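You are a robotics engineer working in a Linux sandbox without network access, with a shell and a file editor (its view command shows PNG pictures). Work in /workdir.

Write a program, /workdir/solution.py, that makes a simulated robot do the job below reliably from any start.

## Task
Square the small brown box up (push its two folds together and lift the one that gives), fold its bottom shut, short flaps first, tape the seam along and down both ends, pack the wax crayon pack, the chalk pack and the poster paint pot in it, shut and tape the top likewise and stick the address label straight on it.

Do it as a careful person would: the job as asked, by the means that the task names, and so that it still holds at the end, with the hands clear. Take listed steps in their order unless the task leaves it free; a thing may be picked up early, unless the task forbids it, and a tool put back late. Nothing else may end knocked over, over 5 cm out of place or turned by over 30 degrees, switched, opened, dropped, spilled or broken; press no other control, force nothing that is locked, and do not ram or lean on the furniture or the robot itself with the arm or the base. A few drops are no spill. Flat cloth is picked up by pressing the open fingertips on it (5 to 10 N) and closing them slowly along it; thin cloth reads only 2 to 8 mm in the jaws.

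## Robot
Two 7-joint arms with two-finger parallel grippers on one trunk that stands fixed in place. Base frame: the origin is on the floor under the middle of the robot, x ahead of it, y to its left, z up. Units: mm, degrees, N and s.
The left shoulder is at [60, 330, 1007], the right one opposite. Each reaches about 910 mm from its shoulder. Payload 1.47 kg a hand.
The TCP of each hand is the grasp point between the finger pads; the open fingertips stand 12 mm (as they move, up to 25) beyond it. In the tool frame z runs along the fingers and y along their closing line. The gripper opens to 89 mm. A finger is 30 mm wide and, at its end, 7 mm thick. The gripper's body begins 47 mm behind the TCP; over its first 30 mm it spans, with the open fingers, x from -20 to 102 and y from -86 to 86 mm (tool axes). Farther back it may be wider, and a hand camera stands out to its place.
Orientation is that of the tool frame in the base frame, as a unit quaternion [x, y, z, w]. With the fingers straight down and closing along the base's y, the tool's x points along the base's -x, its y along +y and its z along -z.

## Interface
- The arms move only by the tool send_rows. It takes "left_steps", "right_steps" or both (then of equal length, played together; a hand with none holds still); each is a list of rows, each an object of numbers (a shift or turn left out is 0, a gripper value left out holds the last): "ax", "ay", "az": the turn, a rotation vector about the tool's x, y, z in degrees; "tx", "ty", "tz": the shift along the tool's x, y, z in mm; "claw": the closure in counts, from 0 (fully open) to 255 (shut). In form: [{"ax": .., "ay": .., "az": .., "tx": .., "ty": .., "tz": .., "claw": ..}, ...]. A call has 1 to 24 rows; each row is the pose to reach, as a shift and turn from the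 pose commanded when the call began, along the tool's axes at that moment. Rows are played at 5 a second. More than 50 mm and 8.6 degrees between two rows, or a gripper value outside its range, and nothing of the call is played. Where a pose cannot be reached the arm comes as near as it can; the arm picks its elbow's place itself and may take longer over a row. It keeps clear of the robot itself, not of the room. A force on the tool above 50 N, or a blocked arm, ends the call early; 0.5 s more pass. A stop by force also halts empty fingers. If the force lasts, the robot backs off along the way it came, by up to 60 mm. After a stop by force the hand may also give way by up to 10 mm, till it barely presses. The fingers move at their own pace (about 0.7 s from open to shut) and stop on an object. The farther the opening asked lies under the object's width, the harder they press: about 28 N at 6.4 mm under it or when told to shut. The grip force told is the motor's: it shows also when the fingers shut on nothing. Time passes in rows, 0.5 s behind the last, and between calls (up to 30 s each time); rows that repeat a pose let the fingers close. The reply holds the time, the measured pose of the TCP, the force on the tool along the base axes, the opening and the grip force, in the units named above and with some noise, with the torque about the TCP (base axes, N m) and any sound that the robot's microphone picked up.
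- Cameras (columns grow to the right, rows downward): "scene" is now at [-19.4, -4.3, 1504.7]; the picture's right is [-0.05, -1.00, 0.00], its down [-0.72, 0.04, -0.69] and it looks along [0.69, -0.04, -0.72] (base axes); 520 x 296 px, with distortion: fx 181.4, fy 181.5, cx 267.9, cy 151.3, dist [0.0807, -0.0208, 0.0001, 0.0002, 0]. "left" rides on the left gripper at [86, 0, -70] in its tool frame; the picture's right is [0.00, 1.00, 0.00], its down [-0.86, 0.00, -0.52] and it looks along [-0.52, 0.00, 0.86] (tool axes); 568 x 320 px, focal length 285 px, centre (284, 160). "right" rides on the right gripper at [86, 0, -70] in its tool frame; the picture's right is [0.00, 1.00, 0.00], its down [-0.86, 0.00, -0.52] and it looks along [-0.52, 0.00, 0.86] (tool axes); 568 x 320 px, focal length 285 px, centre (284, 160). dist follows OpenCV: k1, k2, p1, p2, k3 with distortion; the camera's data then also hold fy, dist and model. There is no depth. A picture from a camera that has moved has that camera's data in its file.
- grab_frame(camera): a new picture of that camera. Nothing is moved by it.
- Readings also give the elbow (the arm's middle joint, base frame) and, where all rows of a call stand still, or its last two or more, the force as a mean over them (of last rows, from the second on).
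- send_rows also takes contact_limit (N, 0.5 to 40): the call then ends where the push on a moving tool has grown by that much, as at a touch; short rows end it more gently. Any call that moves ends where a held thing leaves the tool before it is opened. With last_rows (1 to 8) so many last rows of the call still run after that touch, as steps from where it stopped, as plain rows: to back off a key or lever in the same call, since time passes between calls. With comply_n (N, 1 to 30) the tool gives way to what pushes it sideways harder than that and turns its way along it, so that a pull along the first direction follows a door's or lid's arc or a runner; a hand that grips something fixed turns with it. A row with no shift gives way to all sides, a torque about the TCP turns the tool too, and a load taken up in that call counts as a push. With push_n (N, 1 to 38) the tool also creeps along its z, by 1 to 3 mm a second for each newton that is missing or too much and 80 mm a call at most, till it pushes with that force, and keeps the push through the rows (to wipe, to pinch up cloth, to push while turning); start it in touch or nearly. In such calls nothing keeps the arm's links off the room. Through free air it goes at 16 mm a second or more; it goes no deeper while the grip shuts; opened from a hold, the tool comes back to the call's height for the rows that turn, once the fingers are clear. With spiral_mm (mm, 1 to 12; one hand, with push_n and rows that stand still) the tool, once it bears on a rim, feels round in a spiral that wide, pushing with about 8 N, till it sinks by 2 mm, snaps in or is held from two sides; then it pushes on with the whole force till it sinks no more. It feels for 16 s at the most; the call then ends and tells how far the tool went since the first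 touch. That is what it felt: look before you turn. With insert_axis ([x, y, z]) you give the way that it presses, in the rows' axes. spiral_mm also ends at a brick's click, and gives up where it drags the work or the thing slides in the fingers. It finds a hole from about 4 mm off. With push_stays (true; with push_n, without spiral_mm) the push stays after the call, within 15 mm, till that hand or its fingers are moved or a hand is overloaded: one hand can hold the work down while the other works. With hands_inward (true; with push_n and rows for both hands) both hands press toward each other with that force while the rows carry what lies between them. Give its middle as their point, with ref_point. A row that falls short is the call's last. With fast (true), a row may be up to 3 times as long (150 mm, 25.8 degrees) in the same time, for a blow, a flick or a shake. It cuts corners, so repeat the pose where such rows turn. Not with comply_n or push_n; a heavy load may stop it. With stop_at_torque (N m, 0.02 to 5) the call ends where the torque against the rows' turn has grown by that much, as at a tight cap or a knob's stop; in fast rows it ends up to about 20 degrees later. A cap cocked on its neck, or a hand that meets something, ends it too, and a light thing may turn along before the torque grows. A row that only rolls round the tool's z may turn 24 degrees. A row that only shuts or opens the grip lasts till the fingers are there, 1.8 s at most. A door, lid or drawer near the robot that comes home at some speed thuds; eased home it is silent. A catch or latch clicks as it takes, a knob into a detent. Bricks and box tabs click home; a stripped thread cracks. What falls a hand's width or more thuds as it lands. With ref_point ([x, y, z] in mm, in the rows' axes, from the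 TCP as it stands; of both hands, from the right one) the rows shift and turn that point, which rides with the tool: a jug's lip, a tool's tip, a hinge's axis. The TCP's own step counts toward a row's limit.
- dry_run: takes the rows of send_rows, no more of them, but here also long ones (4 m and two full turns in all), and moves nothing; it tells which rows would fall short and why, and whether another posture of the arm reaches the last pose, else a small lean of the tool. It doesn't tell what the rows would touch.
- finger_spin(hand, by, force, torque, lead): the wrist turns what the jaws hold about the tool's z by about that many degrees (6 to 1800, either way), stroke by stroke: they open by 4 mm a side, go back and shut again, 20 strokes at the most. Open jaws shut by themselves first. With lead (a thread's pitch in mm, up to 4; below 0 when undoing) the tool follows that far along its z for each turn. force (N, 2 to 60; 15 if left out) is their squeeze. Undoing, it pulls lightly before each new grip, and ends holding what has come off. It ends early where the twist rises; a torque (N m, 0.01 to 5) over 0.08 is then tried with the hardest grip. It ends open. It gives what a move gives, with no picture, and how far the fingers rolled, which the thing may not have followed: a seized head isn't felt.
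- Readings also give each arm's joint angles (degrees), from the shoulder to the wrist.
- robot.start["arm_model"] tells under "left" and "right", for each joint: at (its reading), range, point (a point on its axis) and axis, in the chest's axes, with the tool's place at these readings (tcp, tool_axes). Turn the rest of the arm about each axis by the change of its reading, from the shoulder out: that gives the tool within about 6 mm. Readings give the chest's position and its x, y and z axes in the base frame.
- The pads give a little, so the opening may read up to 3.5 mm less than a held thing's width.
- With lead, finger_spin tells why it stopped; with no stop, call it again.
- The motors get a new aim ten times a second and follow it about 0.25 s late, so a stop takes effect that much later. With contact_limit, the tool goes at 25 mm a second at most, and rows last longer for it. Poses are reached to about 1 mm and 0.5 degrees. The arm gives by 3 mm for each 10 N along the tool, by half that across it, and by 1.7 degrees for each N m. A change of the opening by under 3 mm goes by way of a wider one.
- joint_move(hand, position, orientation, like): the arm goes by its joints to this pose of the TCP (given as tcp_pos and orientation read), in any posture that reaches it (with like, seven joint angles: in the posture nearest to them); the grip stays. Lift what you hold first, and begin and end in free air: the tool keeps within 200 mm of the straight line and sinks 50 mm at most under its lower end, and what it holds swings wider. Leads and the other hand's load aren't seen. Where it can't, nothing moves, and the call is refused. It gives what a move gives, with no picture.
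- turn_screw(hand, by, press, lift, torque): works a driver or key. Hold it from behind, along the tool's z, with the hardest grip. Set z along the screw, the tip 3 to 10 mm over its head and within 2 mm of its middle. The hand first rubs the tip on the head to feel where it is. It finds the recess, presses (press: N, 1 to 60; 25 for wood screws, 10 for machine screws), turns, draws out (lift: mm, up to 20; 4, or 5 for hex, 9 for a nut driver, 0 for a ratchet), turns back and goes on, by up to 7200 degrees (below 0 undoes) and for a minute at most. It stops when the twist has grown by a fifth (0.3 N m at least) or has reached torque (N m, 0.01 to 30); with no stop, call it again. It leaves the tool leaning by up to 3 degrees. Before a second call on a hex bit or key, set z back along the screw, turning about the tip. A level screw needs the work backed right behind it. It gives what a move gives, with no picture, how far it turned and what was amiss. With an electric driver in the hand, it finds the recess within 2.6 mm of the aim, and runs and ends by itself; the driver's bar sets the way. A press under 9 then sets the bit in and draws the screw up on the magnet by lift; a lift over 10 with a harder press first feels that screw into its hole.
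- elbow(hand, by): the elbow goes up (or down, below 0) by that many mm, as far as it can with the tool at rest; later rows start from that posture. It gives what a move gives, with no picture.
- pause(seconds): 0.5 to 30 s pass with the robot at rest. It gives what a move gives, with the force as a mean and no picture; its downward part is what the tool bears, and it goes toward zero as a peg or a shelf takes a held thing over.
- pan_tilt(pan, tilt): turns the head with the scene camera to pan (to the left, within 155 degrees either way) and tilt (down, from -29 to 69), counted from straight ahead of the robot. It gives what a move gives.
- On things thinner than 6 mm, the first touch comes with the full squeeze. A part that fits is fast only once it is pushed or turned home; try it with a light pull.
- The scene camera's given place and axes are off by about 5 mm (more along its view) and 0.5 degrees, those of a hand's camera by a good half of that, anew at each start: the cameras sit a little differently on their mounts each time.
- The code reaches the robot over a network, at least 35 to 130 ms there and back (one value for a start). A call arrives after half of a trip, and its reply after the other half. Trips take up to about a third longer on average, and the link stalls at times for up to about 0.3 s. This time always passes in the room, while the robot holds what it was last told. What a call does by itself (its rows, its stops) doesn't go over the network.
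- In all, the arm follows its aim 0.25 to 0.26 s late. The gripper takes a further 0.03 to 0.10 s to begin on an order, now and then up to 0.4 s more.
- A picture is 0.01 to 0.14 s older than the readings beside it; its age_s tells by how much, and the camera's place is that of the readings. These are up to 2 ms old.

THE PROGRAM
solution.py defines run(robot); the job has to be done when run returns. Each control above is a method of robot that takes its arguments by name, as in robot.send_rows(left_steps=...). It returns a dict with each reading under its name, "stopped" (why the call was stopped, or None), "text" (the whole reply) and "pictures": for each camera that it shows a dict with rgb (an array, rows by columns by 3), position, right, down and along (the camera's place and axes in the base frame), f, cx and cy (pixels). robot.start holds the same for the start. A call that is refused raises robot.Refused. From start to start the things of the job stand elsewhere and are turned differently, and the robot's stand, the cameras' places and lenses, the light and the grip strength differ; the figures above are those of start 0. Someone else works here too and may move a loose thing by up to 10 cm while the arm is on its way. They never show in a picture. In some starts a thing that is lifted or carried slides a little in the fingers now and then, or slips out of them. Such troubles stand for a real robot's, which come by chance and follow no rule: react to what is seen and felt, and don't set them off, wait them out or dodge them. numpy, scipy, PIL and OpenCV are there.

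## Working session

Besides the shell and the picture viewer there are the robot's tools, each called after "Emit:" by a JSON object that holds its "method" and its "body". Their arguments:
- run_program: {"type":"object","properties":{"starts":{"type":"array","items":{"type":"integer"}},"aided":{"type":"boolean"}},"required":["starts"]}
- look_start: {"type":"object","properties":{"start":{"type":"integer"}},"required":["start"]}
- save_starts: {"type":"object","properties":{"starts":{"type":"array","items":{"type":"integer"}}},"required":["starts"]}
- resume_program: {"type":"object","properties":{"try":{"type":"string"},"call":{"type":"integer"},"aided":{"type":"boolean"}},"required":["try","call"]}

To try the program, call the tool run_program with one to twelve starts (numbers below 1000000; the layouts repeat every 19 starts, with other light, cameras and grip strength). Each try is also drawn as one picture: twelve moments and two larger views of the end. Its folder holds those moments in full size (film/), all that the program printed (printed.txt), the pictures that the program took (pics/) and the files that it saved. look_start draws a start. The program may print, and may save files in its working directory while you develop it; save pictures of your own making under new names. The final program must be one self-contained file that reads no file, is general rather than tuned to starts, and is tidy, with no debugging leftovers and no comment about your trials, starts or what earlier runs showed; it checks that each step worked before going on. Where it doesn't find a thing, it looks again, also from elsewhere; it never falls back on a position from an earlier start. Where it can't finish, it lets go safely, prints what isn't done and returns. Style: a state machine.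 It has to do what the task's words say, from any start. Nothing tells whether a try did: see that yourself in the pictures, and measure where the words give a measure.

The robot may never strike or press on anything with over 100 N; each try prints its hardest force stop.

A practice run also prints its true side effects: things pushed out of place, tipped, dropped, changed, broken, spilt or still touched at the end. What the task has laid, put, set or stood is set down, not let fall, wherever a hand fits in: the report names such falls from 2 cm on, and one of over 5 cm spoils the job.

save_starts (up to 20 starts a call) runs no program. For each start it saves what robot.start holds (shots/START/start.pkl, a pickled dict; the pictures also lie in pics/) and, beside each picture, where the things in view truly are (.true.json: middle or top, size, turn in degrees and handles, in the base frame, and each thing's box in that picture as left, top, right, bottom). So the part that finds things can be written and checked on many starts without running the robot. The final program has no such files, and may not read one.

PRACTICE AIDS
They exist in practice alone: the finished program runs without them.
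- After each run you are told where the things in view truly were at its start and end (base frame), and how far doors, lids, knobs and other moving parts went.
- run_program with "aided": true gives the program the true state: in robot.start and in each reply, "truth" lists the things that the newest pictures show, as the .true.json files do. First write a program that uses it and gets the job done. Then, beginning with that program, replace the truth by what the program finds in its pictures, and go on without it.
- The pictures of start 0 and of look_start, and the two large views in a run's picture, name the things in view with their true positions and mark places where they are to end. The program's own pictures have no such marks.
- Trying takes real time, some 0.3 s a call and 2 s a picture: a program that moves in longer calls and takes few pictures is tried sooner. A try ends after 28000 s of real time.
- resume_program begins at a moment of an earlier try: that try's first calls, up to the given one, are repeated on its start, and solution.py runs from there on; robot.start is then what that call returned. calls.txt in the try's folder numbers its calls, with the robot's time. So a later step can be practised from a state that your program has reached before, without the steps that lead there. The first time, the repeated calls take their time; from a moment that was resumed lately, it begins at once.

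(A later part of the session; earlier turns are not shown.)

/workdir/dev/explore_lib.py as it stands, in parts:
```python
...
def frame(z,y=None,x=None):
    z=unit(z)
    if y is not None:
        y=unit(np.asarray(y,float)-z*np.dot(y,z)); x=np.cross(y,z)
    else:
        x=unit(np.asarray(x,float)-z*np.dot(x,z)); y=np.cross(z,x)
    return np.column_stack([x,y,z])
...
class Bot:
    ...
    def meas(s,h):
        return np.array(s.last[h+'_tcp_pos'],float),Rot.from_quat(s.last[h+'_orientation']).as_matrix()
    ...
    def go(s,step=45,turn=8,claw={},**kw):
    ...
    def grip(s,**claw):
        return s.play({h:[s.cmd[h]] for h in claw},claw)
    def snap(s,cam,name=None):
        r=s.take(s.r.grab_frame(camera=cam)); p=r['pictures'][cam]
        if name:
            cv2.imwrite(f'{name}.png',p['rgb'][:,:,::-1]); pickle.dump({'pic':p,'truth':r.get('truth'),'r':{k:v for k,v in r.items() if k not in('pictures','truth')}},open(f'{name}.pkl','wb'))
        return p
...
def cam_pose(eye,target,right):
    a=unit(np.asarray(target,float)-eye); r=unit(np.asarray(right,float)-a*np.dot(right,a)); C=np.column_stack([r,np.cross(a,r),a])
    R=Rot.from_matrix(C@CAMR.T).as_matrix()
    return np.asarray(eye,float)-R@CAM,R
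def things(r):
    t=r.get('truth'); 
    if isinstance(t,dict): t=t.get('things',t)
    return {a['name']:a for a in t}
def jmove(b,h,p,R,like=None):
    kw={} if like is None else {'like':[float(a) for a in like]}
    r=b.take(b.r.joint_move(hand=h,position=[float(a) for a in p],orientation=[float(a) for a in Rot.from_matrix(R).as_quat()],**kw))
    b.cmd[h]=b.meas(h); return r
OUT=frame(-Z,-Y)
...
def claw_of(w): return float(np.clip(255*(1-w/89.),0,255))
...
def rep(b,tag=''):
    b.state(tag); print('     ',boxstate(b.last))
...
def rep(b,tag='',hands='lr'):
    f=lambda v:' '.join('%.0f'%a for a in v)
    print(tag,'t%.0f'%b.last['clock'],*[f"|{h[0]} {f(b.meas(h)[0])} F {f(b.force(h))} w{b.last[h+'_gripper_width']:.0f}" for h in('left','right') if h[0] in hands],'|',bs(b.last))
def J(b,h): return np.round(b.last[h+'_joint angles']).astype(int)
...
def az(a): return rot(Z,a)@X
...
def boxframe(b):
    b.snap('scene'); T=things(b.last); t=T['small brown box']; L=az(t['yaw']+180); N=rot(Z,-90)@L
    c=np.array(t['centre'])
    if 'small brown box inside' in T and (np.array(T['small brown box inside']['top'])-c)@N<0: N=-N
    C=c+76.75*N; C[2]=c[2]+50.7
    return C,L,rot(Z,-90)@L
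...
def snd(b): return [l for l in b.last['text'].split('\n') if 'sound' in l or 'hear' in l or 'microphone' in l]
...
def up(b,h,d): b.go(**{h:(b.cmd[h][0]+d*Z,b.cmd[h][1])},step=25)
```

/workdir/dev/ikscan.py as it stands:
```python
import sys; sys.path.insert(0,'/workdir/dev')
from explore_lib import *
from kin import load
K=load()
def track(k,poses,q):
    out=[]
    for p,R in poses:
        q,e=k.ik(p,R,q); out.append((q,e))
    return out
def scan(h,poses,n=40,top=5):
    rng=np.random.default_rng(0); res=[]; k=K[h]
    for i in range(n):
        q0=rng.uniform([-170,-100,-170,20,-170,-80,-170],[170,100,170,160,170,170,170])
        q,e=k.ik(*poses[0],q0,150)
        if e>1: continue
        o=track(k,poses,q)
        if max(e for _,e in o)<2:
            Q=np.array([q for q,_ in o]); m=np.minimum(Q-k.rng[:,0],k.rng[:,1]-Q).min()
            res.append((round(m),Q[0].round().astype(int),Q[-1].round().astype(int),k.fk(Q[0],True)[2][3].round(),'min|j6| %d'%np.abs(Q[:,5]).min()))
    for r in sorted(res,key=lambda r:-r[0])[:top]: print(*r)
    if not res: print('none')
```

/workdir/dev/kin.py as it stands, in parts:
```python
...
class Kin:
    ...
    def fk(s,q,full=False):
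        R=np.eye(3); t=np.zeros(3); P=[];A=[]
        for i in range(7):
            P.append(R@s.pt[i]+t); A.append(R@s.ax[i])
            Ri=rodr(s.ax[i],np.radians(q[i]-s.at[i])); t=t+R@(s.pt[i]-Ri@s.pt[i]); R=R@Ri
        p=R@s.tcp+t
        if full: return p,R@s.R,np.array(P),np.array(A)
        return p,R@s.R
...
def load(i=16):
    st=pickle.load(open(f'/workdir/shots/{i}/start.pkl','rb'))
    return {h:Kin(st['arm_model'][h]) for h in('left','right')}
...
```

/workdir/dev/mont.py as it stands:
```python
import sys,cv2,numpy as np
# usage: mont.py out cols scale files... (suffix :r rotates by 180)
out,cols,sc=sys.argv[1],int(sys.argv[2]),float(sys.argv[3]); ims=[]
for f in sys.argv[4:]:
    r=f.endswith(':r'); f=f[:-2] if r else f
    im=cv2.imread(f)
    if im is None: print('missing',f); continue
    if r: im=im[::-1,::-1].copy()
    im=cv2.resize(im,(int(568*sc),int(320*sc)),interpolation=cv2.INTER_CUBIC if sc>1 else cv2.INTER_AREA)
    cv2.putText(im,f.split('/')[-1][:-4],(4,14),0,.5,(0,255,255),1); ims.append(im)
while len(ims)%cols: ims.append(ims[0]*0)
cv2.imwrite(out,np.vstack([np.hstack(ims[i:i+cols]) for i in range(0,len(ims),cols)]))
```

```bash
cd /workdir && cat > /tmp/s.py <<'E'
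import sys; sys.path.insert(0,'dev')
from ikscan import *
for sx in (1,-1):
    def P(p,a,dip):
        z=az(a)*np.cos(np.radians(dip))-Z*np.sin(np.radians(dip))
        return np.array(p,float),frame(z,x=sx*az(a+90))
    print('side',sx)
    for near,a in (((721,40),0),((729,-46),5),((795,50),-4),((604,70),0),((717,127),11)):
        print(near)
        scan('left',[P([near[0]-60,near[1],805],a,0),P([*near,805],a,0),P([*near,900],a,0),P([600,-100,930],-20,10),P([560,-170,860],-32,25)],n=20,top=2)
E
python /tmp/s.py
```

```text
side 1
(721, 40)
29 [  45   47   -8  111 -137   70 -100] [  48   36   -2   99 -146   23 -114] [ 241.  157. 1168.] min|j6| 22
28 [  50   48  -13  111 -136   68  -98] [  53   36   -7   99 -147   21 -111] [ 232.  146. 1165.] min|j6| 21
(729, -46)
30 [  46   56   -1   93 -125   71 -114] [  43   36    3  100 -145   24 -118] [ 249.  135. 1129.] min|j6| 24
30 [  42   56    5   94 -128   73 -116] [  38   36    9  100 -144   26 -122] [ 260.  146. 1129.] min|j6| 25
(795, 50)
26 [  50   56  -23   97 -142   56  -91] [  61   37  -17   98 -149   18 -103] [ 251.  137. 1130.] min|j6| 18
26 [  37   53   -8   99 -148   62  -99] [  46   36    0  100 -146   23 -116] [ 277.  178. 1142.] min|j6| 23
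(604, 70)
30 [  46   37    0  134 -133   84  -96] [  43   36    4  100 -145   24 -119] [ 212.  171. 1208.] min|j6| 24
28 [  61   39  -13  133 -129   78  -92] [  55   36  -10   98 -147   20 -109] [ 179.  141. 1204.] min|j6| 20
(717, 127)
28 [  47   46  -14  117 -129   70  -98] [  53   36   -8   99 -147   21 -111] [ 235.  158. 1176.] min|j6| 21
26 [  54   47  -22  116 -126   66  -95] [  60   37  -15   98 -149   19 -105] [ 220.  139. 1170.] min|j6| 18
side -1
(721, 40)
27 [  52   49  -16  111 -135   66   83] [  55   36  -11   98 -148   20   71] [ 226.  138. 1163.] min|j6| 20
22 [-112  -54  147  109 -128   57   91] [-110  -40  153   96 -153   16   87] [ 186.   97. 1142.] min|j6| 15
(729, -46)
27 [  18   62   33   96 -146   87   52] [  10   44   43  104 -144   37   37] [ 317.  215. 1104.] min|j6| 37
27 [  57   57  -15   92 -118   63   70] [  57   37  -12   98 -148   20   72] [ 220.  107. 1123.] min|j6| 19
(795, 50)
28 [ 41  80 -12  78  38 -65 -94] [  56   46   -2  108   31  -41 -103] [ 292.  144. 1009.] min|j6| 41
19 [  24   53    7  100 -154   67   73] [  32   37   16  101 -144   28   54] [ 300.  218. 1143.] min|j6| 27
(604, 70)
23 [  10   44   33  137 -147   99   69] [  11   43   41  104 -144   36   38] [ 286.  260. 1187.] min|j6| 36
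22 [  81   45  -32  132 -123   67   95] [  70   40  -27   96 -153   16   87] [ 125.  100. 1185.] min|j6| 15
(717, 127)
26 [  56   48  -23  116 -125   65   86] [  61   37  -17   98 -149   19   77] [ 217.  135. 1168.] min|j6| 18
24 [   3   50   31  120 -148   91   63] [   9   45   44  104 -144   38   37] [ 312.  291. 1160.] min|j6| 37
```

```bash
cd /workdir && cat > dev/e24.py <<'E'
def lab(b):
    return [(t['centre'],t['yaw'],t['tilt']) for n,t in things(b.last).items() if 'address' in n]
def P(p,a,dip):
    z=az(a)*np.cos(np.radians(dip))-Z*np.sin(np.radians(dip))
    return np.array(p,float),frame(z,x=az(a+90))
def run(robot):
    b=Bot(robot); C,L,N=boxframe(b); C[2]=911; print(C,L)
    b.go(left=(np.array([520,100,1000.]),b.cmd['left'][1]))
    jmove(b,'left',*P([620,40,900],0,0),[45,47,-8,111,-137,70,-100]); print(J(b,'left'))
    b.go(left=P([660,40,805],0,0),claw={'left':claw_of(24)})
    b.go(right=cam_pose([690,-120,1000],[740,40,805],az(-25)),claw={'right':0}); b.snap('right','r0')
    b.go(left=P([714,40,805],0,0),step=15); rep(b,'in','l'); b.snap('right','r1'); b.snap('left','l1')
    b.grip(left=255); rep(b,'pinch','l'); b.snap('right','r2'); print(lab(b))
    for z in (812,830,860):
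        b.go(left=P([714-(z-805)*.3,40,z],0,0),step=6); rep(b,z,'l'); b.snap('right','u%d'%z); print(lab(b),snd(b))
    b.go(right=cam_pose([640,-200,1120],[740,0,900],az(-25)))
    b.go(left=P([660,40,920],0,0),step=15); rep(b,'up','l'); b.snap('right','r3'); b.snap('left','l3'); print(lab(b),snd(b))
E
cat dev/explore_lib.py dev/e24.py > solution.py
```

```text
(no output)
```

Emit:
{"method": "resume_program", "body": {"try": "runs/029_start16", "call": 174, "aided": true}}

```text
start 16: the program ran to its end; ended at 332 s after 21 calls; force stops 1, the hardest at 56 N; side effects: parcel label is still touched; picture: runs/032_start16/film.png
truly, at the start (base frame, mm): small brown box middle [673.0, -185.0, 734.0], turned -90.0 degrees; wax crayon pack middle [598.0, 2.0, 741.0], turned -87.0 degrees; small brown box inside top [628.0, -185.0, 810.0], turned -90.0 degrees; chalk pack middle [593.0, 90.0, 748.0], turned -94.0 degrees; poster paint pot middle [687.0, 173.0, 758.0], turned -54.0 degrees; address label middle [803.0, 40.0, 805.0], turned -90.0 degrees; small brown box front bottom flap middle [584.0, -185.0, 734.0], turned to 0.0 degrees (shut 90.0, open 0.0); small brown box left bottom flap middle [588.0, -150.0, 740.0], turned to 0.0 degrees (shut 90.0, open 0.0); small brown box back bottom flap middle [584.0, -335.0, 743.0], turned to 0.0 degrees (shut 90.0, open 0.0); small brown box left wall middle [673.0, -150.0, 740.0], turned to 2.0 degrees (shut 90.0, open 0.0); label feeder middle [804.0, 40.0, 767.0], turned -90.0 degrees; small brown box back wall middle [673.0, -335.0, 743.0], turned to 178.0 degrees (shut 90.0, open 0.0)
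truly, at the end (base frame, mm): small brown box middle [618.0, -156.0, 887.0], turned 8.0 degrees; wax crayon pack middle [598.0, 2.0, 741.0], turned -87.0 degrees; small brown box inside top [612.0, -112.0, 811.0], turned 8.0 degrees; chalk pack middle [644.0, 88.0, 748.0], turned -93.0 degrees; poster paint pot middle [687.0, 173.0, 758.0], turned -54.0 degrees; address label middle [731.0, 38.0, 871.0], turned -90.0 degrees; small brown box front top flap middle [631.0, -244.0, 887.0], turned to 0.6 degrees (shut 90.0, open 0.0); small brown box front bottom flap middle [611.0, -106.0, 849.0], turned to 90.2 degrees (shut 90.0, open 0.0); small brown box right bottom flap middle [685.0, -99.0, 810.0], turned to 89.9 degrees (shut 90.0, open 0.0); label feeder middle [804.0, 40.0, 767.0], turned -90.0 degrees; small brown box back bottom flap middle [612.0, -106.0, 772.0], turned to 90.2 degrees (shut 90.0, open 0.0); small brown box right wall middle [729.0, -140.0, 810.0], turned to 89.6 degrees (shut 90.0, open 0.0); small brown box left wall middle [508.0, -172.0, 810.0], turned to 89.6 degrees (shut 90.0, open 0.0); small brown box left top flap middle [521.0, -256.0, 810.0], turned to 1.2 degrees (shut 90.0, open 0.0); small brown box back wall middle [619.0, -156.0, 734.0], turned to 90.4 degrees (shut 90.0, open 0.0)
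truly, parts that move: small brown box front bottom flap turns from 90 (shut) to 0 (open) degrees: 0 at the start, 0 to 90.2 on the way, 90.2 at the end; small brown box left bottom flap turns from 90 (shut) to 0 (open) degrees: 0 at the start, 0 to 90 on the way, 89.9 at the end; small brown box back bottom flap turns from 90 (shut) to 0 (open) degrees: 0 at the start, 0 to 90.3 on the way, 90.2 at the end; small brown box left wall turns from 90 (shut) to 0 (open) degrees: 2 at the start, 2 to 89.6 on the way, 89.6 at the end; small brown box back wall turns from 90 (shut) to 0 (open) degrees: 178 at the start, 90.4 to 178 on the way, 90.4 at the end; small brown box right bottom flap turns from 90 (shut) to 0 (open) degrees: 90 at the start, 89.9 to 90 on the way, 89.9 at the end; small brown box back top flap turns from 90 (shut) to 0 (open) degrees: 0.2 at the start, -0.8 to 5.3 on the way, 5.3 at the end; small brown box left top flap turns from 90 (shut) to 0 (open) degrees: -0 at the start, -0 to 1.3 on the way, 1.2 at the end
[ 630.7 -235.9  911. ] [-0.8  0.5  0. ]
SHORT left ['left hand out of reach, approached as far as the arm can: row 1 (row 1: joint 4 at its end (1 is at the shoulder); short by 41.0 mm and 0.0 degrees)']
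[ 39  66  31  28 -42  78 -26]
in t322 |l 711 42 813 F -4 -1 14 w23 | box[617, -156, 887] y8 t180 bb=90 bt=5 fb=90 lb=90 rb=90 rw=90
STOP stopped in row 1 (left hand): the arm was blocked (hand on something outside); the commanded pose is now the measured one
pinch t324 |l 711 42 814 F 5 -2 4 w0 | box[617, -158, 888] y8 t179 bb=90 fb=90 lb=90 rw=90
[([803.0, 38.0, 809.0], -90.0, 5)]
STOP stopped in row 1 (left hand): the arm was blocked (forearm on something outside); the commanded pose is now the measured one
812 t325 |l 711 41 812 F -0 -0 0 w0 | box[618, -156, 887] y8 t180 bb=90 fb=90 lb=90 rw=90
[([804.0, 38.0, 809.0], -90.0, 3)] []
830 t327 |l 708 40 831 F -1 -0 0 w0 | box[618, -156, 888] y8 t180 bb=90 fb=90 lb=90 rw=90
[([799.0, 37.0, 816.0], -90.0, 15)] []
860 t328 |l 699 41 861 F 0 0 -0 w0 | box[618, -156, 888] y8 t180 bb=90 fb=90 lb=90 rw=90
[([785.0, 37.0, 833.0], -90.0, 28)] []
up t332 |l 662 41 920 F 0 -0 0 w0 | box[618, -156, 887] y8 t180 bb=90 fb=90 lb=90 rw=90
[([731.0, 38.0, 871.0], -90.0, 50)] []
```

```bash
cd /workdir && d=runs/032_start16; python dev/mont.py m.png 3 1.0 $d/r0.png $d/r1.png $d/l1.png $d/u812.png $d/u860.png $d/r3.png $d/l3.png $d/film/11*.png
```

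```text
(no output)
```

View /workdir/m.png

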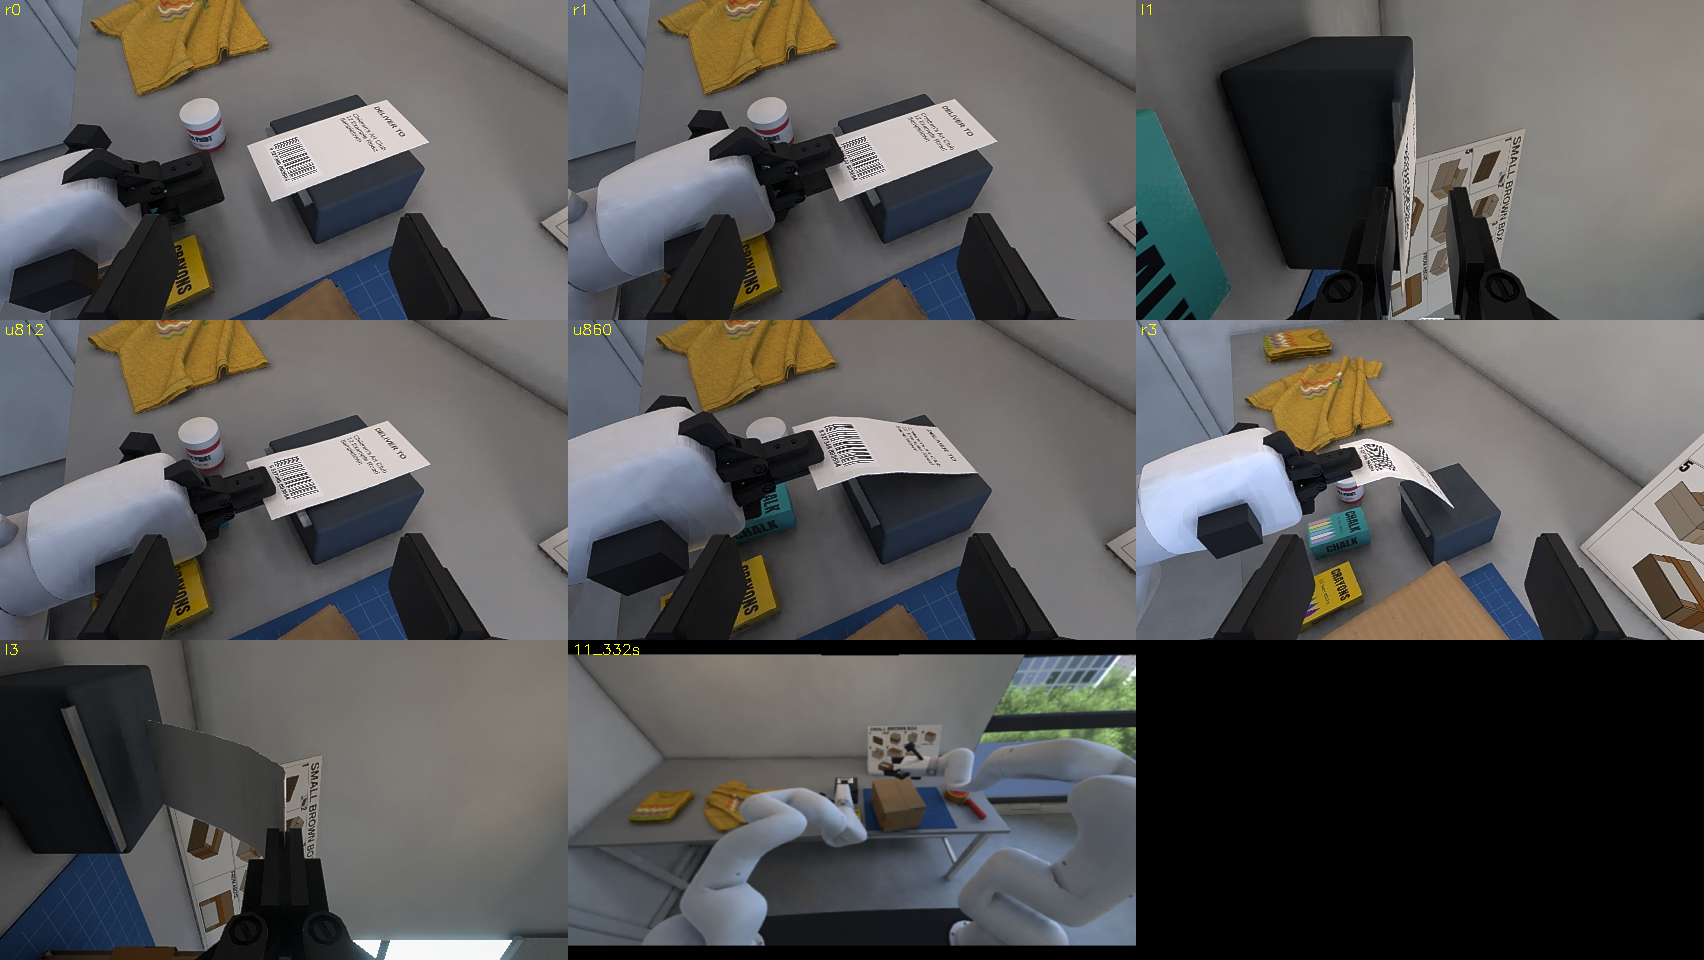

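```bash
cd /workdir && cat > dev/e24.py <<'E'
def lab(b):
    return [(t['centre'],t['yaw'],t['tilt']) for n,t in things(b.last).items() if 'address' in n]
def P(p,a,dip):
    z=az(a)*np.cos(np.radians(dip))-Z*np.sin(np.radians(dip))
    return np.array(p,float),frame(z,x=az(a+90))
def run(robot):
    b=Bot(robot); C,L,N=boxframe(b); C[2]=911; print(C,L); a=np.degrees(np.arctan2(-L[1],-L[0]))
    b.go(left=(np.array([600,0,1050.]),b.cmd['left'][1])); b.go(left=(np.array([550,200,1050.]),OUT)); print(J(b,'left'))
    r=jmove(b,'left',*P([640,150,950],0,0),[45,47,-8,111,-137,70,-100]); print(J(b,'left'),r['stopped'])
    b.go(left=P([660,40,860],0,0),claw={'left':claw_of(20)})
    b.go(left=P([690,40,822],0,15)); b.go(left=P([713,40,809],0,15),step=15); rep(b,'in','l'); print(J(b,'left'))
    b.grip(left=255); rep(b,'pinch','l')
    b.go(left=P([705,40,860],0,15),step=10); b.go(left=P([660,20,1040],0,0),step=15)
    n=39
    Q=lambda s,h,dip:P(C+n*N+s*L+h*Z,a,dip)
    b.go(right=cam_pose(C-200*N+130*Z,C+n*N+30*Z,-L),claw={'right':0})
    b.go(left=Q(60,135,0),step=20); b.snap('right','r0'); 
    def show(tag):
        b.snap('right','r_'+tag); l=lab(b); rep(b,tag,'l')
        if l: d=np.array(l[0][0])-C; print('   s%.0f n%.0f z%.0f'%(d@L,d@N,d[2]),l[0][1:],snd(b))
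    show('a')
    for s,h,dip in((60,100,0),(68,70,5),(78,45,12),(86,25,20),(88,20,25)):
        b.go(left=Q(s,h,dip),step=6); show('h%d'%h)
E
cat dev/explore_lib.py dev/e24.py > solution.py
```

```text
(no output)
```

Emit:
{"method": "resume_program", "body": {"try": "runs/029_start16", "call": 174, "aided": true}}

```text
start 16: the program ran to its end; ended at 339 s after 24 calls; force stops 4, the hardest at 78 N; side effects: none; picture: runs/033_start16/film.png
truly, at the start (base frame, mm): small brown box middle [673.0, -185.0, 734.0], turned -90.0 degrees; wax crayon pack middle [598.0, 2.0, 741.0], turned -87.0 degrees; small brown box inside top [628.0, -185.0, 810.0], turned -90.0 degrees; chalk pack middle [593.0, 90.0, 748.0], turned -94.0 degrees; poster paint pot middle [687.0, 173.0, 758.0], turned -54.0 degrees; address label middle [803.0, 40.0, 805.0], turned -90.0 degrees; small brown box front bottom flap middle [584.0, -185.0, 734.0], turned to 0.0 degrees (shut 90.0, open 0.0); small brown box left bottom flap middle [588.0, -150.0, 740.0], turned to 0.0 degrees (shut 90.0, open 0.0); small brown box back bottom flap middle [584.0, -335.0, 743.0], turned to 0.0 degrees (shut 90.0, open 0.0); small brown box left wall middle [673.0, -150.0, 740.0], turned to 2.0 degrees (shut 90.0, open 0.0); label feeder middle [804.0, 40.0, 767.0], turned -90.0 degrees; small brown box back wall middle [673.0, -335.0, 743.0], turned to 178.0 degrees (shut 90.0, open 0.0)
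truly, at the end (base frame, mm): small brown box middle [678.0, -52.0, 887.0], turned -56.0 degrees; wax crayon pack middle [603.0, 92.0, 741.0], turned -55.0 degrees; chalk pack middle [572.0, 134.0, 748.0], turned -55.0 degrees; poster paint pot middle [678.0, 185.0, 758.0], turned -53.0 degrees; small brown box front top flap middle [604.0, -102.0, 887.0], turned to 0.5 degrees (shut 90.0, open 0.0); small brown box right top flap middle [668.0, -190.0, 811.0], turned to -0.0 degrees (shut 90.0, open 0.0); small brown box left top flap middle [544.0, -5.0, 810.0], turned to 1.4 degrees (shut 90.0, open 0.0); small brown box right wall middle [739.0, -143.0, 810.0], turned to 92.4 degrees (shut 90.0, open 0.0); small brown box back top flap middle [601.0, -96.0, 734.0], turned to 1.0 degrees (shut 90.0, open 0.0); small brown box front bottom flap middle [720.0, -24.0, 849.0], turned to 90.2 degrees (shut 90.0, open 0.0); small brown box right bottom flap middle [756.0, -85.0, 812.0], turned to 89.9 degrees (shut 90.0, open 0.0); small brown box left wall middle [614.0, 43.0, 810.0], turned to 92.4 degrees (shut 90.0, open 0.0); small brown box back wall middle [675.0, -47.0, 734.0], turned to 87.6 degrees (shut 90.0, open 0.0); small brown box left bottom flap middle [674.0, 38.0, 809.0], turned to 89.9 degrees (shut 90.0, open 0.0); small brown box back bottom flap middle [717.0, -19.0, 772.0], turned to 90.2 degrees (shut 90.0, open 0.0); red tape gun middle [704.0, -551.0, 759.0], turned 10.0 degrees
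truly, parts that move: small brown box front bottom flap turns from 90 (shut) to 0 (open) degrees: 0 at the start, 0 to 90.2 on the way, 90.2 at the end; small brown box left bottom flap turns from 90 (shut) to 0 (open) degrees: 0 at the start, 0 to 90 on the way, 89.9 at the end; small brown box back bottom flap turns from 90 (shut) to 0 (open) degrees: 0 at the start, 0 to 90.3 on the way, 90.2 at the end; small brown box left wall turns from 90 (shut) to 0 (open) degrees: 2 at the start, 2 to 92.5 on the way, 92.4 at the end; small brown box back wall turns from 90 (shut) to 0 (open) degrees: 178 at the start, 87.5 to 178 on the way, 87.6 at the end; small brown box back top flap turns from 90 (shut) to 0 (open) degrees: -0.8 at the start, -0.8 to 3.7 on the way, 1 at the end; small brown box left top flap turns from 90 (shut) to 0 (open) degrees: -0 at the start, -0 to 1.4 on the way, 1.4 at the end; small brown box right top flap turns from 90 (shut) to 0 (open) degrees: 0 at the start, 0 to 0 on the way, -0 at the end
[ 630.7 -235.9  911. ] [-0.8  0.5  0. ]
SHORT left ['left hand out of reach, approached as far as the arm can: row 1 (row 1: joint 4 at its end (1 is at the shoulder); short by 36.0 mm and 0.0 degrees)']
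SHORT left ['left hand out of reach, approached as far as the arm can: row 1 (row 1: joint 4 at its end (1 is at the shoulder); short by 39.0 mm and 5.0 degrees)']
[30 82 51 -3 -9 85  4]
[  44   16  -18  134 -150   60 -101] None
STOP stopped in row 3 (left hand): the force on the tool passed its limit at 78 N (the readings are from after the stop); the commanded pose is now the measured one
STOP stopped in row 2 (left hand): the force on the tool passed its limit at 57 N (the readings are from after the stop); the commanded pose is now the measured one
STOP stopped in row 3 (left hand): the force on the tool passed its limit at 68 N (the readings are from after the stop); the commanded pose is now the measured one
in t318 |l 647 91 950 F -5 2 6 w15 | box[677, 34, 950] y-44 t141 bb=90 fb=90 lb=90 lw=90
[  46   20  -14  126 -142   57 -105]
pinch t320 |l 647 90 953 F -5 0 7 w0 | box[677, 32, 948] y-43 t145 bb=90 fb=90 lb=90 lw=90
STOP stopped in row 4 (left hand): the force on the tool passed its limit at 69 N (the readings are from after the stop); the commanded pose is now the measured one
a t330 |l 602 -167 1043 F -0 -0 0 w0 | box[678, -52, 887] y-56 t180 bb=90 fb=90 lb=90 rb=90 rw=92
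   s0 n325 z-106 (-90.0, 0) []
h100 t332 |l 602 -168 1009 F 1 -0 0 w0 | box[678, -52, 887] y-56 t180 bb=90 fb=90 lb=90 rb=90 rw=92
   s0 n325 z-106 (-90.0, 0) []
h70 t334 |l 595 -165 979 F -0 0 1 w0 | box[678, -52, 887] y-56 t180 bb=90 fb=90 lb=90 rb=90 rw=92
   s0 n325 z-106 (-90.0, 0) []
h45 t336 |l 588 -160 954 F 1 0 0 w0 | box[678, -52, 887] y-56 t180 fb=90 lb=90 rb=90 rw=92
   s0 n325 z-106 (-90.0, 0) []
h25 t338 |l 580 -155 934 F 0 0 -0 w0 | box[678, -52, 887] y-56 t180 fb=90 lb=90 rb=90 rw=92
   s0 n325 z-106 (-90.0, 0) []
h20 t339 |l 579 -154 929 F -1 0 -0 w0 | box[678, -52, 887] y-56 t180 fb=90 lb=90 rb=90 rw=92
   s0 n325 z-106 (-90.0, 0) []
```

```bash
cd /workdir && python - <<'E'
s=open('dev/e24.py').read()
s=s.replace("b.go(left=(np.array([600,0,1050.]),b.cmd['left'][1])); b.go(left=(np.array([550,200,1050.]),OUT)); print(J(b,'left'))",
"b.go(left=(np.array([540,-90,1010.]),b.cmd['left'][1])); b.go(left=(np.array([520,200,1030.]),OUT)); print(J(b,'left'),b.meas('left')[0])\n    if b.meas('left')[0][1]<190: return")
s=s.replace("b.grip(left=255); rep(b,'pinch','l')","b.grip(left=255); rep(b,'pinch','l')\n    if b.meas('left')[0][2]>815: return")
open('dev/e24.py','w').write(s)
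E
cat dev/explore_lib.py dev/e24.py > solution.py; cat runs/01[5-7]_start16/printed.txt | cut -c1-200 | head -70
```

```text
[-74  98  62 167 -30 -94  -1]
[-72 101  48 159 -43 -92   3]
in t60 |r 582 -321 852 F -0 0 -0 w55 | box[678, -190, 734] y-91 t0 rw=42
[-66 103  62 142 -31 -80   5]
pinch t61 |r 581 -321 851 F 0 1 -0 w4 | box[674, -203, 734] y-89 t0 rw=49
rolled t65 |r 582 -199 1003 F 0 -0 -2 w4 | box[672, -262, 848] y-88 t64 rw=53
[-29  49  65 141  18 -95 -18]
60 t66 |r 583 -200 988 F 0 0 -0 w4 | box[674, -248, 828] y-88 t59 rw=53
   T [0.03, -0.03, -0.01]
75 t67 |r 583 -200 967 F -1 1 1 w4 | box[678, -263, 818] y-89 t50 rw=69
   T [0.09, -0.1, 0.04]
90 t68 |r 583 -200 942 F 0 1 2 w4 | box[680, -277, 807] y-89 t42 rw=86
   T [0.21, -0.16, 0.04]
105 t69 |r 582 -200 914 F 0 0 2 w4 | box[678, -292, 795] y-89 t34 rw=102
   T [0.16, -0.14, 0.06]
120 t70 |r 585 -199 882 F -1 1 2 w4 | box[681, -303, 782] y-89 t26 rw=118
   T [0.07, -0.09, 0.07]
135 t72 |r 584 -199 848 F 1 1 1 w4 | box[680, -311, 766] y-89 t17 rw=134
   T [0.03, -0.1, 0.01]
STOP stopped in row 3 (right hand): the force on the tool passed its limit at 54
150 t73 |r 587 -204 842 F -2 -1 5 w4 | box[681, -307, 751] y-91 t9 bb=4 lb=-2 rw=135
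   T [-0.07, -0.13, -0.04]
135 t75 |r 582 -199 847 F 1 1 -0 w4 | box[679, -311, 767] y-88 t17 rw=134
120 t76 |r 582 -200 880 F 0 0 -0 w4 | box[678, -304, 782] y-89 t26 rw=119
105 t77 |r 581 -199 912 F 0 0 0 w4 | box[677, -294, 796] y-88 t35 rw=103
90 t78 |r 581 -200 940 F -1 0 -1 w4 | box[676, -281, 808] y-88 t43 rw=87
75 t80 |r 581 -201 966 F 0 1 -2 w4 | box[674, -271, 821] y-88 t50 rw=73
60 t81 |r 581 -199 986 F 0 -0 -1 w4 | box[674, -284, 848] y-87 t58 rw=70
held t90 |r 584 -199 849 F -0 -0 2 w4 | box[683, -309, 767] y-88 t17 rw=134
back t93 |r 581 -200 986 F -0 0 -0 w4 | box[671, -290, 851] y-85 t58 rw=73
wait t99 |r 581 -201 986 F 0 -0 -0 w4 | box[672, -290, 851] y-85 t58 rw=72
up t105 |r 703 -180 967 F 0 0 -2 w4 | box[584, -282, 867] y-30 t87 bb=-2 rw=79
[ -8  48  42  56 -30  85  56]
down t107 |r 704 -179 956 F -1 -0 1 w4 | box[583, -284, 863] y-30 t90 rw=79
open t108 |r 704 -180 956 F -0 -0 0 w40 | box[582, -283, 858] y-30 t90 rw=79
SHORT right ['right hand out of reach, approached as far as the arm can: row 3 (row 3: the arm is stretched; short by 39.0 mm and 0.0 degrees)']
off t109 |r 704 -181 1039 F 0 -0 -1 w40 | box[582, -283, 858] y-30 t90 rw=79
 {'centre': [582.0, -283.0, 858.0]}
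 inside {}
 back bottom flap {'centre': [683.0, -167.0, 947.0], 'axis': [0.87, -0.5, 0.0], 'pivot': [682.0, -167.0, 909.0], 'now': -0.6}
 right bottom flap {'centre': [729.0, -282.0, 943.0], 'axis': [-0.66, -0.75, 0.0], 'pivot': [729.0, -282.0, 905.0], 'now': 0.0}
 back wall {'centre': [682.0, -167.0, 858.0], 'axis': [0.0, 0.0, 1.0], 'pivot': [777.0, -224.0, 858.0], 'now': 101.0}
 front bottom flap {'centre': [582.0, -283.0, 947.0], 'axis': [-0.87, 0.5, 0.0], 'pivot': [582.0, -283.0, 909.0], 'now': 0.1}
 left bottom flap {'centre': [536.0, -169.0, 943.0], 'axis': [0.66, 0.75, 0.0], 'pivot': [536.0, -169.0, 905.0], 'now': 0.4}
 right wall {'centre': [729.0, -281.0, 858.0], 'axis': [0.0, 0.0, 1.0], 'pivot': [678.0, -337.0, 858.0], 'now': 79.0}
 left wall {'centre': [536.0, -169.0, 858.0], 'axis': [0.0, 0.0, 1.0], 'pivot': [586.0, -113.0, 858.0], 'now': 79.0}
 right top flap {'centre': [729.0, -282.0, 774.0], 'axis': [0.66, 0.75, 0.0], 'pivot': [729.0, -282.0, 812.0], 'now': 0.0}
 front top flap {'centre': [582.0, -283.0, 770.0], 'axis': [0.87, -0.5, 0.0], 'pivot': [582.0, -283.0, 808.0], 'now': 0.5}
 left top flap {'centre': [536.0, -169.0, 774.0], 'axis': [-0.66, -0.75, 0.0], 'pivot': [536.0, -169.0, 812.0], 'now': -0.0}
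r t113 |l 451 250 1051 F 0 0 -0 w0 |r 660 -260 1059 F 1 1 -0 w0 | box[582, -284, 858] y-30 t90 rw=79
[-26  16  44  91 -31  65  59]
pre t116 |l 443 -87 1061 F 0 0 -1 w0 |r 743 -292 1037 F 1 0 -0 w0 | box[582, -284, 858] y-30 t90 rw=79
pre t118 |l 505 -149 982 F -0 0 1 w0 |r 741 -291 992 F 1 0 1 w0 | box[582, -284, 858] y-30 t90 rw=79
10 t120 |l 522 -160 982 F -2 2 -1 w0 |r 723 -280 992 F 2 -0 0 w0 | box[581, -283, 858] y-31 t90 lb=11 rb=13 rw=80
30 t122 |l 538 -170 977 F -4 1 4 w0 |r 709 -271 987 F 3 -2 2 w0 | box[584, -286, 858] y-31 t90 lb=27 rb=28 rw=82
60 t124 |l 556 -182 958 F -3 3 4 w0 |r 693 -260 968 F 1 -2 6 w0 | box[586, -287, 858] y-32 t90 bb=-4 fb=-4 lb=53 rb=55 rw=84
90 t126 |l 574 -197 937 F -18 11 1 w0 |r 692 -264 942 F 16 -9 7 w0 | box[598, -298, 858] y-31 t90 lb=87 rb=83 rw=87
110 t127 |l 572 -196 919 F -15 9 -1 w0 |r 689 -262 922 F 16 -11 9 w0 | box[598, -298, 858] y-31 t90 lb=117 rb=101 rw=87
128 t129 |l 564 -191 900 F -16 11 0 w0 |r 680 -256 903 F 18 -11 14 w0 | box[598, -298, 858] y-31 t90 lb=148 rb=117 rw=87
110 t130 |l 566 -191 905 F -19 14 -8 w0 |r 685 -256 913 F 20 -16 10 w0 | box[597, -296, 858] y-31 t90 lb=139 rb=109 rw=87
SHORT left ['left hand out of reach, approached as far as the arm can: row 1 (row 1: the arm would meet the other arm; short by 6.0 mm and 1.0 degrees)']
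90 t131 |l 566 -191 908 F -20 14 -5 w0 |r 685 -257 916 F 20 -14 9 w0 | box[595, -295, 858] y-31 t90 lb=135 rb=107 rw=87
SHORT right ['left hand out of reach, approached as far as the arm can: row 1 (row 1: the arm would meet the other arm; short by 4.0 mm and 0.0 degrees)']
60 t132 |l 566 -191 914 F -23 14 -3 w0 |r 685 -257 922 F 22 -14 6 w0 | box[592, -293, 858] y-31 t90 lb=126 rb=103 rw=87
30 t135 |l 552 -173 981 F -2 4 -5 w0 |r 699 -253 988 F 3 -4 5 w0 | box[590, -291, 858] y-32 t90 lb=92 rb=62 rw=87
off t137 |l 490 -117 1064 F 0 1 1 w0 |r 668 -250 1042 F 0 -1 -0 w0 | box[590, -291, 858] y-32 t90 lb=92 rb=62 rw=87
```

Emit:
{"method": "resume_program", "body": {"try": "runs/029_start16", "call": 174, "aided": true}}

```text
start 16: the program ran to its end; ended at 312 s after 3 calls; force stops 0; side effects: none; picture: runs/034_start16/film.png
truly, at the start (base frame, mm): small brown box middle [673.0, -185.0, 734.0], turned -90.0 degrees; wax crayon pack middle [598.0, 2.0, 741.0], turned -87.0 degrees; small brown box inside top [628.0, -185.0, 810.0], turned -90.0 degrees; chalk pack middle [593.0, 90.0, 748.0], turned -94.0 degrees; poster paint pot middle [687.0, 173.0, 758.0], turned -54.0 degrees; address label middle [803.0, 40.0, 805.0], turned -90.0 degrees; small brown box front bottom flap middle [584.0, -185.0, 734.0], turned to 0.0 degrees (shut 90.0, open 0.0); small brown box left bottom flap middle [588.0, -150.0, 740.0], turned to 0.0 degrees (shut 90.0, open 0.0); small brown box back bottom flap middle [584.0, -335.0, 743.0], turned to 0.0 degrees (shut 90.0, open 0.0); small brown box left wall middle [673.0, -150.0, 740.0], turned to 2.0 degrees (shut 90.0, open 0.0); label feeder middle [804.0, 40.0, 767.0], turned -90.0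 degrees; small brown box back wall middle [673.0, -335.0, 743.0], turned to 178.0 degrees (shut 90.0, open 0.0)
truly, at the end (base frame, mm): small brown box middle [590.0, -301.0, 858.0], turned -32.0 degrees; wax crayon pack middle [598.0, 2.0, 741.0], turned -87.0 degrees; small brown box inside top [631.0, -236.0, 903.0], turned -32.0 degrees; chalk pack middle [593.0, 90.0, 748.0], turned -94.0 degrees; poster paint pot middle [687.0, 173.0, 758.0], turned -54.0 degrees; address label middle [803.0, 40.0, 805.0], turned -90.0 degrees; small brown box back bottom flap middle [652.0, -203.0, 909.0], turned to 90.3 degrees (shut 90.0, open 0.0); small brown box back wall middle [672.0, -171.0, 858.0], turned to 90.5 degrees (shut 90.0, open 0.0); small brown box left bottom flap middle [569.0, -197.0, 905.0], turned to 90.0 degrees (shut 90.0, open 0.0); small brown box front bottom flap middle [610.0, -268.0, 909.0], turned to 90.2 degrees (shut 90.0, open 0.0); small brown box left wall middle [536.0, -176.0, 858.0], turned to 89.5 degrees (shut 90.0, open 0.0); small brown box back top flap middle [673.0, -170.0, 770.0], turned to -0.8 degrees (shut 90.0, open 0.0); red tape gun middle [704.0, -551.0, 759.0], turned 10.0 degrees; small brown box left top flap middle [536.0, -176.0, 774.0], turned to -0.0 degrees (shut 90.0, open 0.0); small brown box right top flap middle [726.0, -295.0, 774.0], turned to 0.0 degrees (shut 90.0, open 0.0); small brown box front top flap middle [590.0, -300.0, 770.0], turned to 0.5 degrees (shut 90.0, open 0.0)
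truly, parts that move: small brown box front bottom flap turns from 90 (shut) to 0 (open) degrees: 0 at the start, 0 to 90.2 on the way, 90.2 at the end; small brown box left bottom flap turns from 90 (shut) to 0 (open) degrees: 0 at the start, 0 to 90 on the way, 90 at the end; small brown box back bottom flap turns from 90 (shut) to 0 (open) degrees: 0 at the start, 0 to 90.3 on the way, 90.3 at the end; small brown box left wall turns from 90 (shut) to 0 (open) degrees: 2 at the start, 2 to 89.5 on the way, 89.5 at the end; small brown box back wall turns from 90 (shut) to 0 (open) degrees: 178 at the start, 90.5 to 178 on the way, 90.5 at the end; small brown box back top flap turns from 90 (shut) to 0 (open) degrees: -0.8 at the start, -0.8 to -0.8 on the way, -0.8 at the end; small brown box left top flap turns from 90 (shut) to 0 (open) degrees: -0 at the start, -0 to -0 on the way, -0 at the end; small brown box right top flap turns from 90 (shut) to 0 (open) degrees: 0 at the start, 0 to 0 on the way, 0 at the end
[ 630.7 -235.9  911. ] [-0.8  0.5  0. ]
SHORT left ['left hand out of reach, approached as far as the arm can: row 1 (row 1: joint 4 at its end (1 is at the shoulder); short by 35.0 mm and 0.0 degrees)']
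SHORT left ['left hand out of reach, approached as far as the arm can: row 1 (row 1: joint 4 at its end (1 is at the shoulder); short by 40.0 mm and 5.0 degrees)']
[30 82 51 -3 -9 84  4] [ 653.  -153.5  962.8]
```

```bash
cd /workdir && python - <<'E'
import sys; sys.path.insert(0,'dev')
from kin import *
k=load()['left']
for j4 in range(-10,100,10):
    p,R,P,A=k.fk([0,0,0,j4,0,0,0],True)
    # wrist = foot of j6 axis on j5 axis
    a=A[4]; w=P[4]+a*((P[5]-P[4])@a); print(j4,round(np.linalg.norm(w-[60,330,1007])),end=' | ')
print(k.rng.tolist())
s=open('dev/e24.py').read()
s=s.replace("b.go(left=(np.array([540,-90,1010.]),b.cmd['left'][1])); b.go(left=(np.array([520,200,1030.]),OUT));","up(b,'right',100); b.go(right=(np.array([500,-450,1050.]),OUT)); b.go(left=(np.array([480,0,1000.]),b.cmd['left'][1])); jmove(b,'left',[520,200,1030.],OUT,[0,0,0,90,0,90,0]);")
open('dev/e24.py','w').write(s)
E
cat dev/explore_lib.py dev/e24.py > solution.py
```

```text
-10 623 | 0 636 | 10 645 | 20 649 | 30 648 | 40 642 | 50 631 | 60 615 | 70 595 | 80 571 | 90 542 | [[-175.0, 175.0], [-116.0, 118.0], [-175.0, 175.0], [-3.0, 181.0], [-175.0, 175.0], [-95.0, 178.0], [-175.0, 175.0]]
```

Emit:
{"method": "resume_program", "body": {"try": "runs/029_start16", "call": 178, "aided": true}}

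```text
start 16: the program ran to its end; ended at 364 s after 26 calls; force stops 1, the hardest at 64 N; side effects: parcel label is still touched; picture: runs/035_start16/film.png
truly, at the start (base frame, mm): small brown box middle [673.0, -185.0, 734.0], turned -90.0 degrees; wax crayon pack middle [598.0, 2.0, 741.0], turned -87.0 degrees; small brown box inside top [628.0, -185.0, 810.0], turned -90.0 degrees; chalk pack middle [593.0, 90.0, 748.0], turned -94.0 degrees; poster paint pot middle [687.0, 173.0, 758.0], turned -54.0 degrees; address label middle [803.0, 40.0, 805.0], turned -90.0 degrees; small brown box front bottom flap middle [584.0, -185.0, 734.0], turned to 0.0 degrees (shut 90.0, open 0.0); small brown box left bottom flap middle [588.0, -150.0, 740.0], turned to 0.0 degrees (shut 90.0, open 0.0); small brown box back bottom flap middle [584.0, -335.0, 743.0], turned to 0.0 degrees (shut 90.0, open 0.0); small brown box left wall middle [673.0, -150.0, 740.0], turned to 2.0 degrees (shut 90.0, open 0.0); label feeder middle [804.0, 40.0, 767.0], turned -90.0 degrees; small brown box back wall middle [673.0, -335.0, 743.0], turned to 178.0 degrees (shut 90.0, open 0.0)
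truly, at the end (base frame, mm): small brown box middle [611.0, -308.0, 859.0], turned -43.0 degrees; wax crayon pack middle [598.0, 2.0, 741.0], turned -87.0 degrees; small brown box inside top [664.0, -252.0, 903.0], turned -43.0 degrees; chalk pack middle [593.0, 90.0, 748.0], turned -94.0 degrees; poster paint pot middle [687.0, 173.0, 758.0], turned -54.0 degrees; address label middle [695.0, -231.0, 919.0], turned -133.0 degrees; small brown box left bottom flap middle [610.0, -202.0, 905.0], turned to 90.0 degrees (shut 90.0, open 0.0); small brown box back bottom flap middle [691.0, -225.0, 909.0], turned to 90.3 degrees (shut 90.0, open 0.0); small brown box left wall middle [583.0, -176.0, 859.0], turned to 89.5 degrees (shut 90.0, open 0.0); small brown box front bottom flap middle [637.0, -280.0, 909.0], turned to 90.3 degrees (shut 90.0, open 0.0); small brown box back wall middle [717.0, -197.0, 858.0], turned to 90.5 degrees (shut 90.0, open 0.0); small brown box right bottom flap middle [718.0, -303.0, 905.0], turned to 90.0 degrees (shut 90.0, open 0.0); small brown box left top flap middle [583.0, -176.0, 774.0], turned to -0.0 degrees (shut 90.0, open 0.0); small brown box back top flap middle [717.0, -197.0, 770.0], turned to 0.0 degrees (shut 90.0, open 0.0); small brown box front top flap middle [611.0, -308.0, 770.0], turned to -0.0 degrees (shut 90.0, open 0.0); label feeder middle [784.0, 42.0, 767.0], turned -90.0 degrees
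truly, parts that move: small brown box front bottom flap turns from 90 (shut) to 0 (open) degrees: 0 at the start, 0 to 90.3 on the way, 90.3 at the end; small brown box left bottom flap turns from 90 (shut) to 0 (open) degrees: 0 at the start, 0 to 90 on the way, 90 at the end; small brown box back bottom flap turns from 90 (shut) to 0 (open) degrees: 0 at the start, 0 to 90.3 on the way, 90.3 at the end; small brown box left wall turns from 90 (shut) to 0 (open) degrees: 2 at the start, 2 to 89.5 on the way, 89.5 at the end; small brown box back wall turns from 90 (shut) to 0 (open) degrees: 178 at the start, 90.5 to 178 on the way, 90.5 at the end; small brown box back top flap turns from 90 (shut) to 0 (open) degrees: -0.8 at the start, -1.1 to 2.1 on the way, 0 at the end; small brown box left top flap turns from 90 (shut) to 0 (open) degrees: -0 at the start, -0 to -0 on the way, -0 at the end; small brown box right top flap turns from 90 (shut) to 0 (open) degrees: 0 at the start, 0 to 0 on the way, 0 at the end
[ 668.3 -256.9  911. ] [-0.7  0.7  0. ]
[  9   0   7 106   0  74  16] [ 520.7  199.9 1030.8]
[  42   16  -17  133 -149   60 -101] None
in t341 |l 713 41 810 F -0 0 -0 w20 | box[615, -313, 858] y-43 t90 bb=90 fb=90 lw=90
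[  38   46   -9   99 -135   44 -110]
pinch t342 |l 714 41 815 F -3 2 6 w0 | box[615, -313, 858] y-43 t90 bb=90 fb=90 lw=90
a t355 |l 650 -188 1046 F -0 1 0 w0 | box[615, -313, 858] y-43 t90 bb=90 fb=90 lb=90 rb=90 rw=90
   s-5 n34 z85 (-134.0, 52) []
SHORT left ['left hand out of reach, approached as far as the arm can: row 2 (row 2: joint 5, 7 at its end (1 is at the shoulder); short by 5.0 mm and 0.0 degrees)']
h100 t357 |l 650 -187 1040 F -0 1 -0 w0 | box[615, -313, 858] y-43 t90 bb=90 fb=90 lb=90 rb=90 rw=90
   s-8 n36 z80 (-134.0, 49) []
h70 t360 |l 646 -180 981 F 0 0 1 w0 | box[615, -313, 858] y-43 t90 bb=90 fb=90 lb=90 rb=90 rw=90
   s-14 n37 z34 (-134.0, 33) []
h45 t361 |l 639 -175 956 F 0 -1 0 w0 | box[615, -313, 858] y-43 t90 bb=90 fb=90 lb=90 rb=90 rw=90
   s-10 n37 z21 (-134.0, 20) []
h25 t363 |l 633 -168 935 F 0 -0 -0 w0 | box[613, -310, 859] y-43 t90 bb=90 fb=90 lb=90 lw=90 rb=90
   s-3 n37 z11 (-133.0, 4) []
h20 t364 |l 632 -167 931 F -0 -0 -0 w0 | box[611, -308, 859] y-43 t90 bb=90 fb=90 lb=90 lw=90 rb=90
   s-2 n37 z8 (-133.0, 0) []
```

```bash
cd /workdir && d=runs/035_start16; python dev/mont.py m.png 3 1.0 $d/r_a.png $d/r_h70.png $d/r_h45.png $d/r_h25.png $d/r_h20.png $d/film/0[5-7]*.png; cat $d/calls.txt | tail -28 | tr '\n' ';'
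```

```text
177 317.2 s send_rows;178 321.2 s joint_move;179 321.3 s grab_frame;180 322.8 s send_rows;181 326.8 s send_rows;182 328.4 s send_rows;183 332.1 s joint_move;184 335.9 s joint_move;185 338.1 s send_rows;186 339.9 s send_rows;187 341.1 s send_rows;188 342.1 s send_rows;189 344.1 s send_rows;190 348.1 s send_rows;191 351.5 s send_rows;192 355.4 s send_rows;193 355.6 s grab_frame;194 355.7 s grab_frame;195 356.8 s send_rows;196 356.9 s grab_frame;197 359.5 s send_rows;198 359.7 s grab_frame;199 361.3 s send_rows;200 361.4 s grab_frame;201 362.9 s send_rows;202 363.0 s grab_frame;203 363.9 s send_rows;204 364.0 s grab_frame;
```

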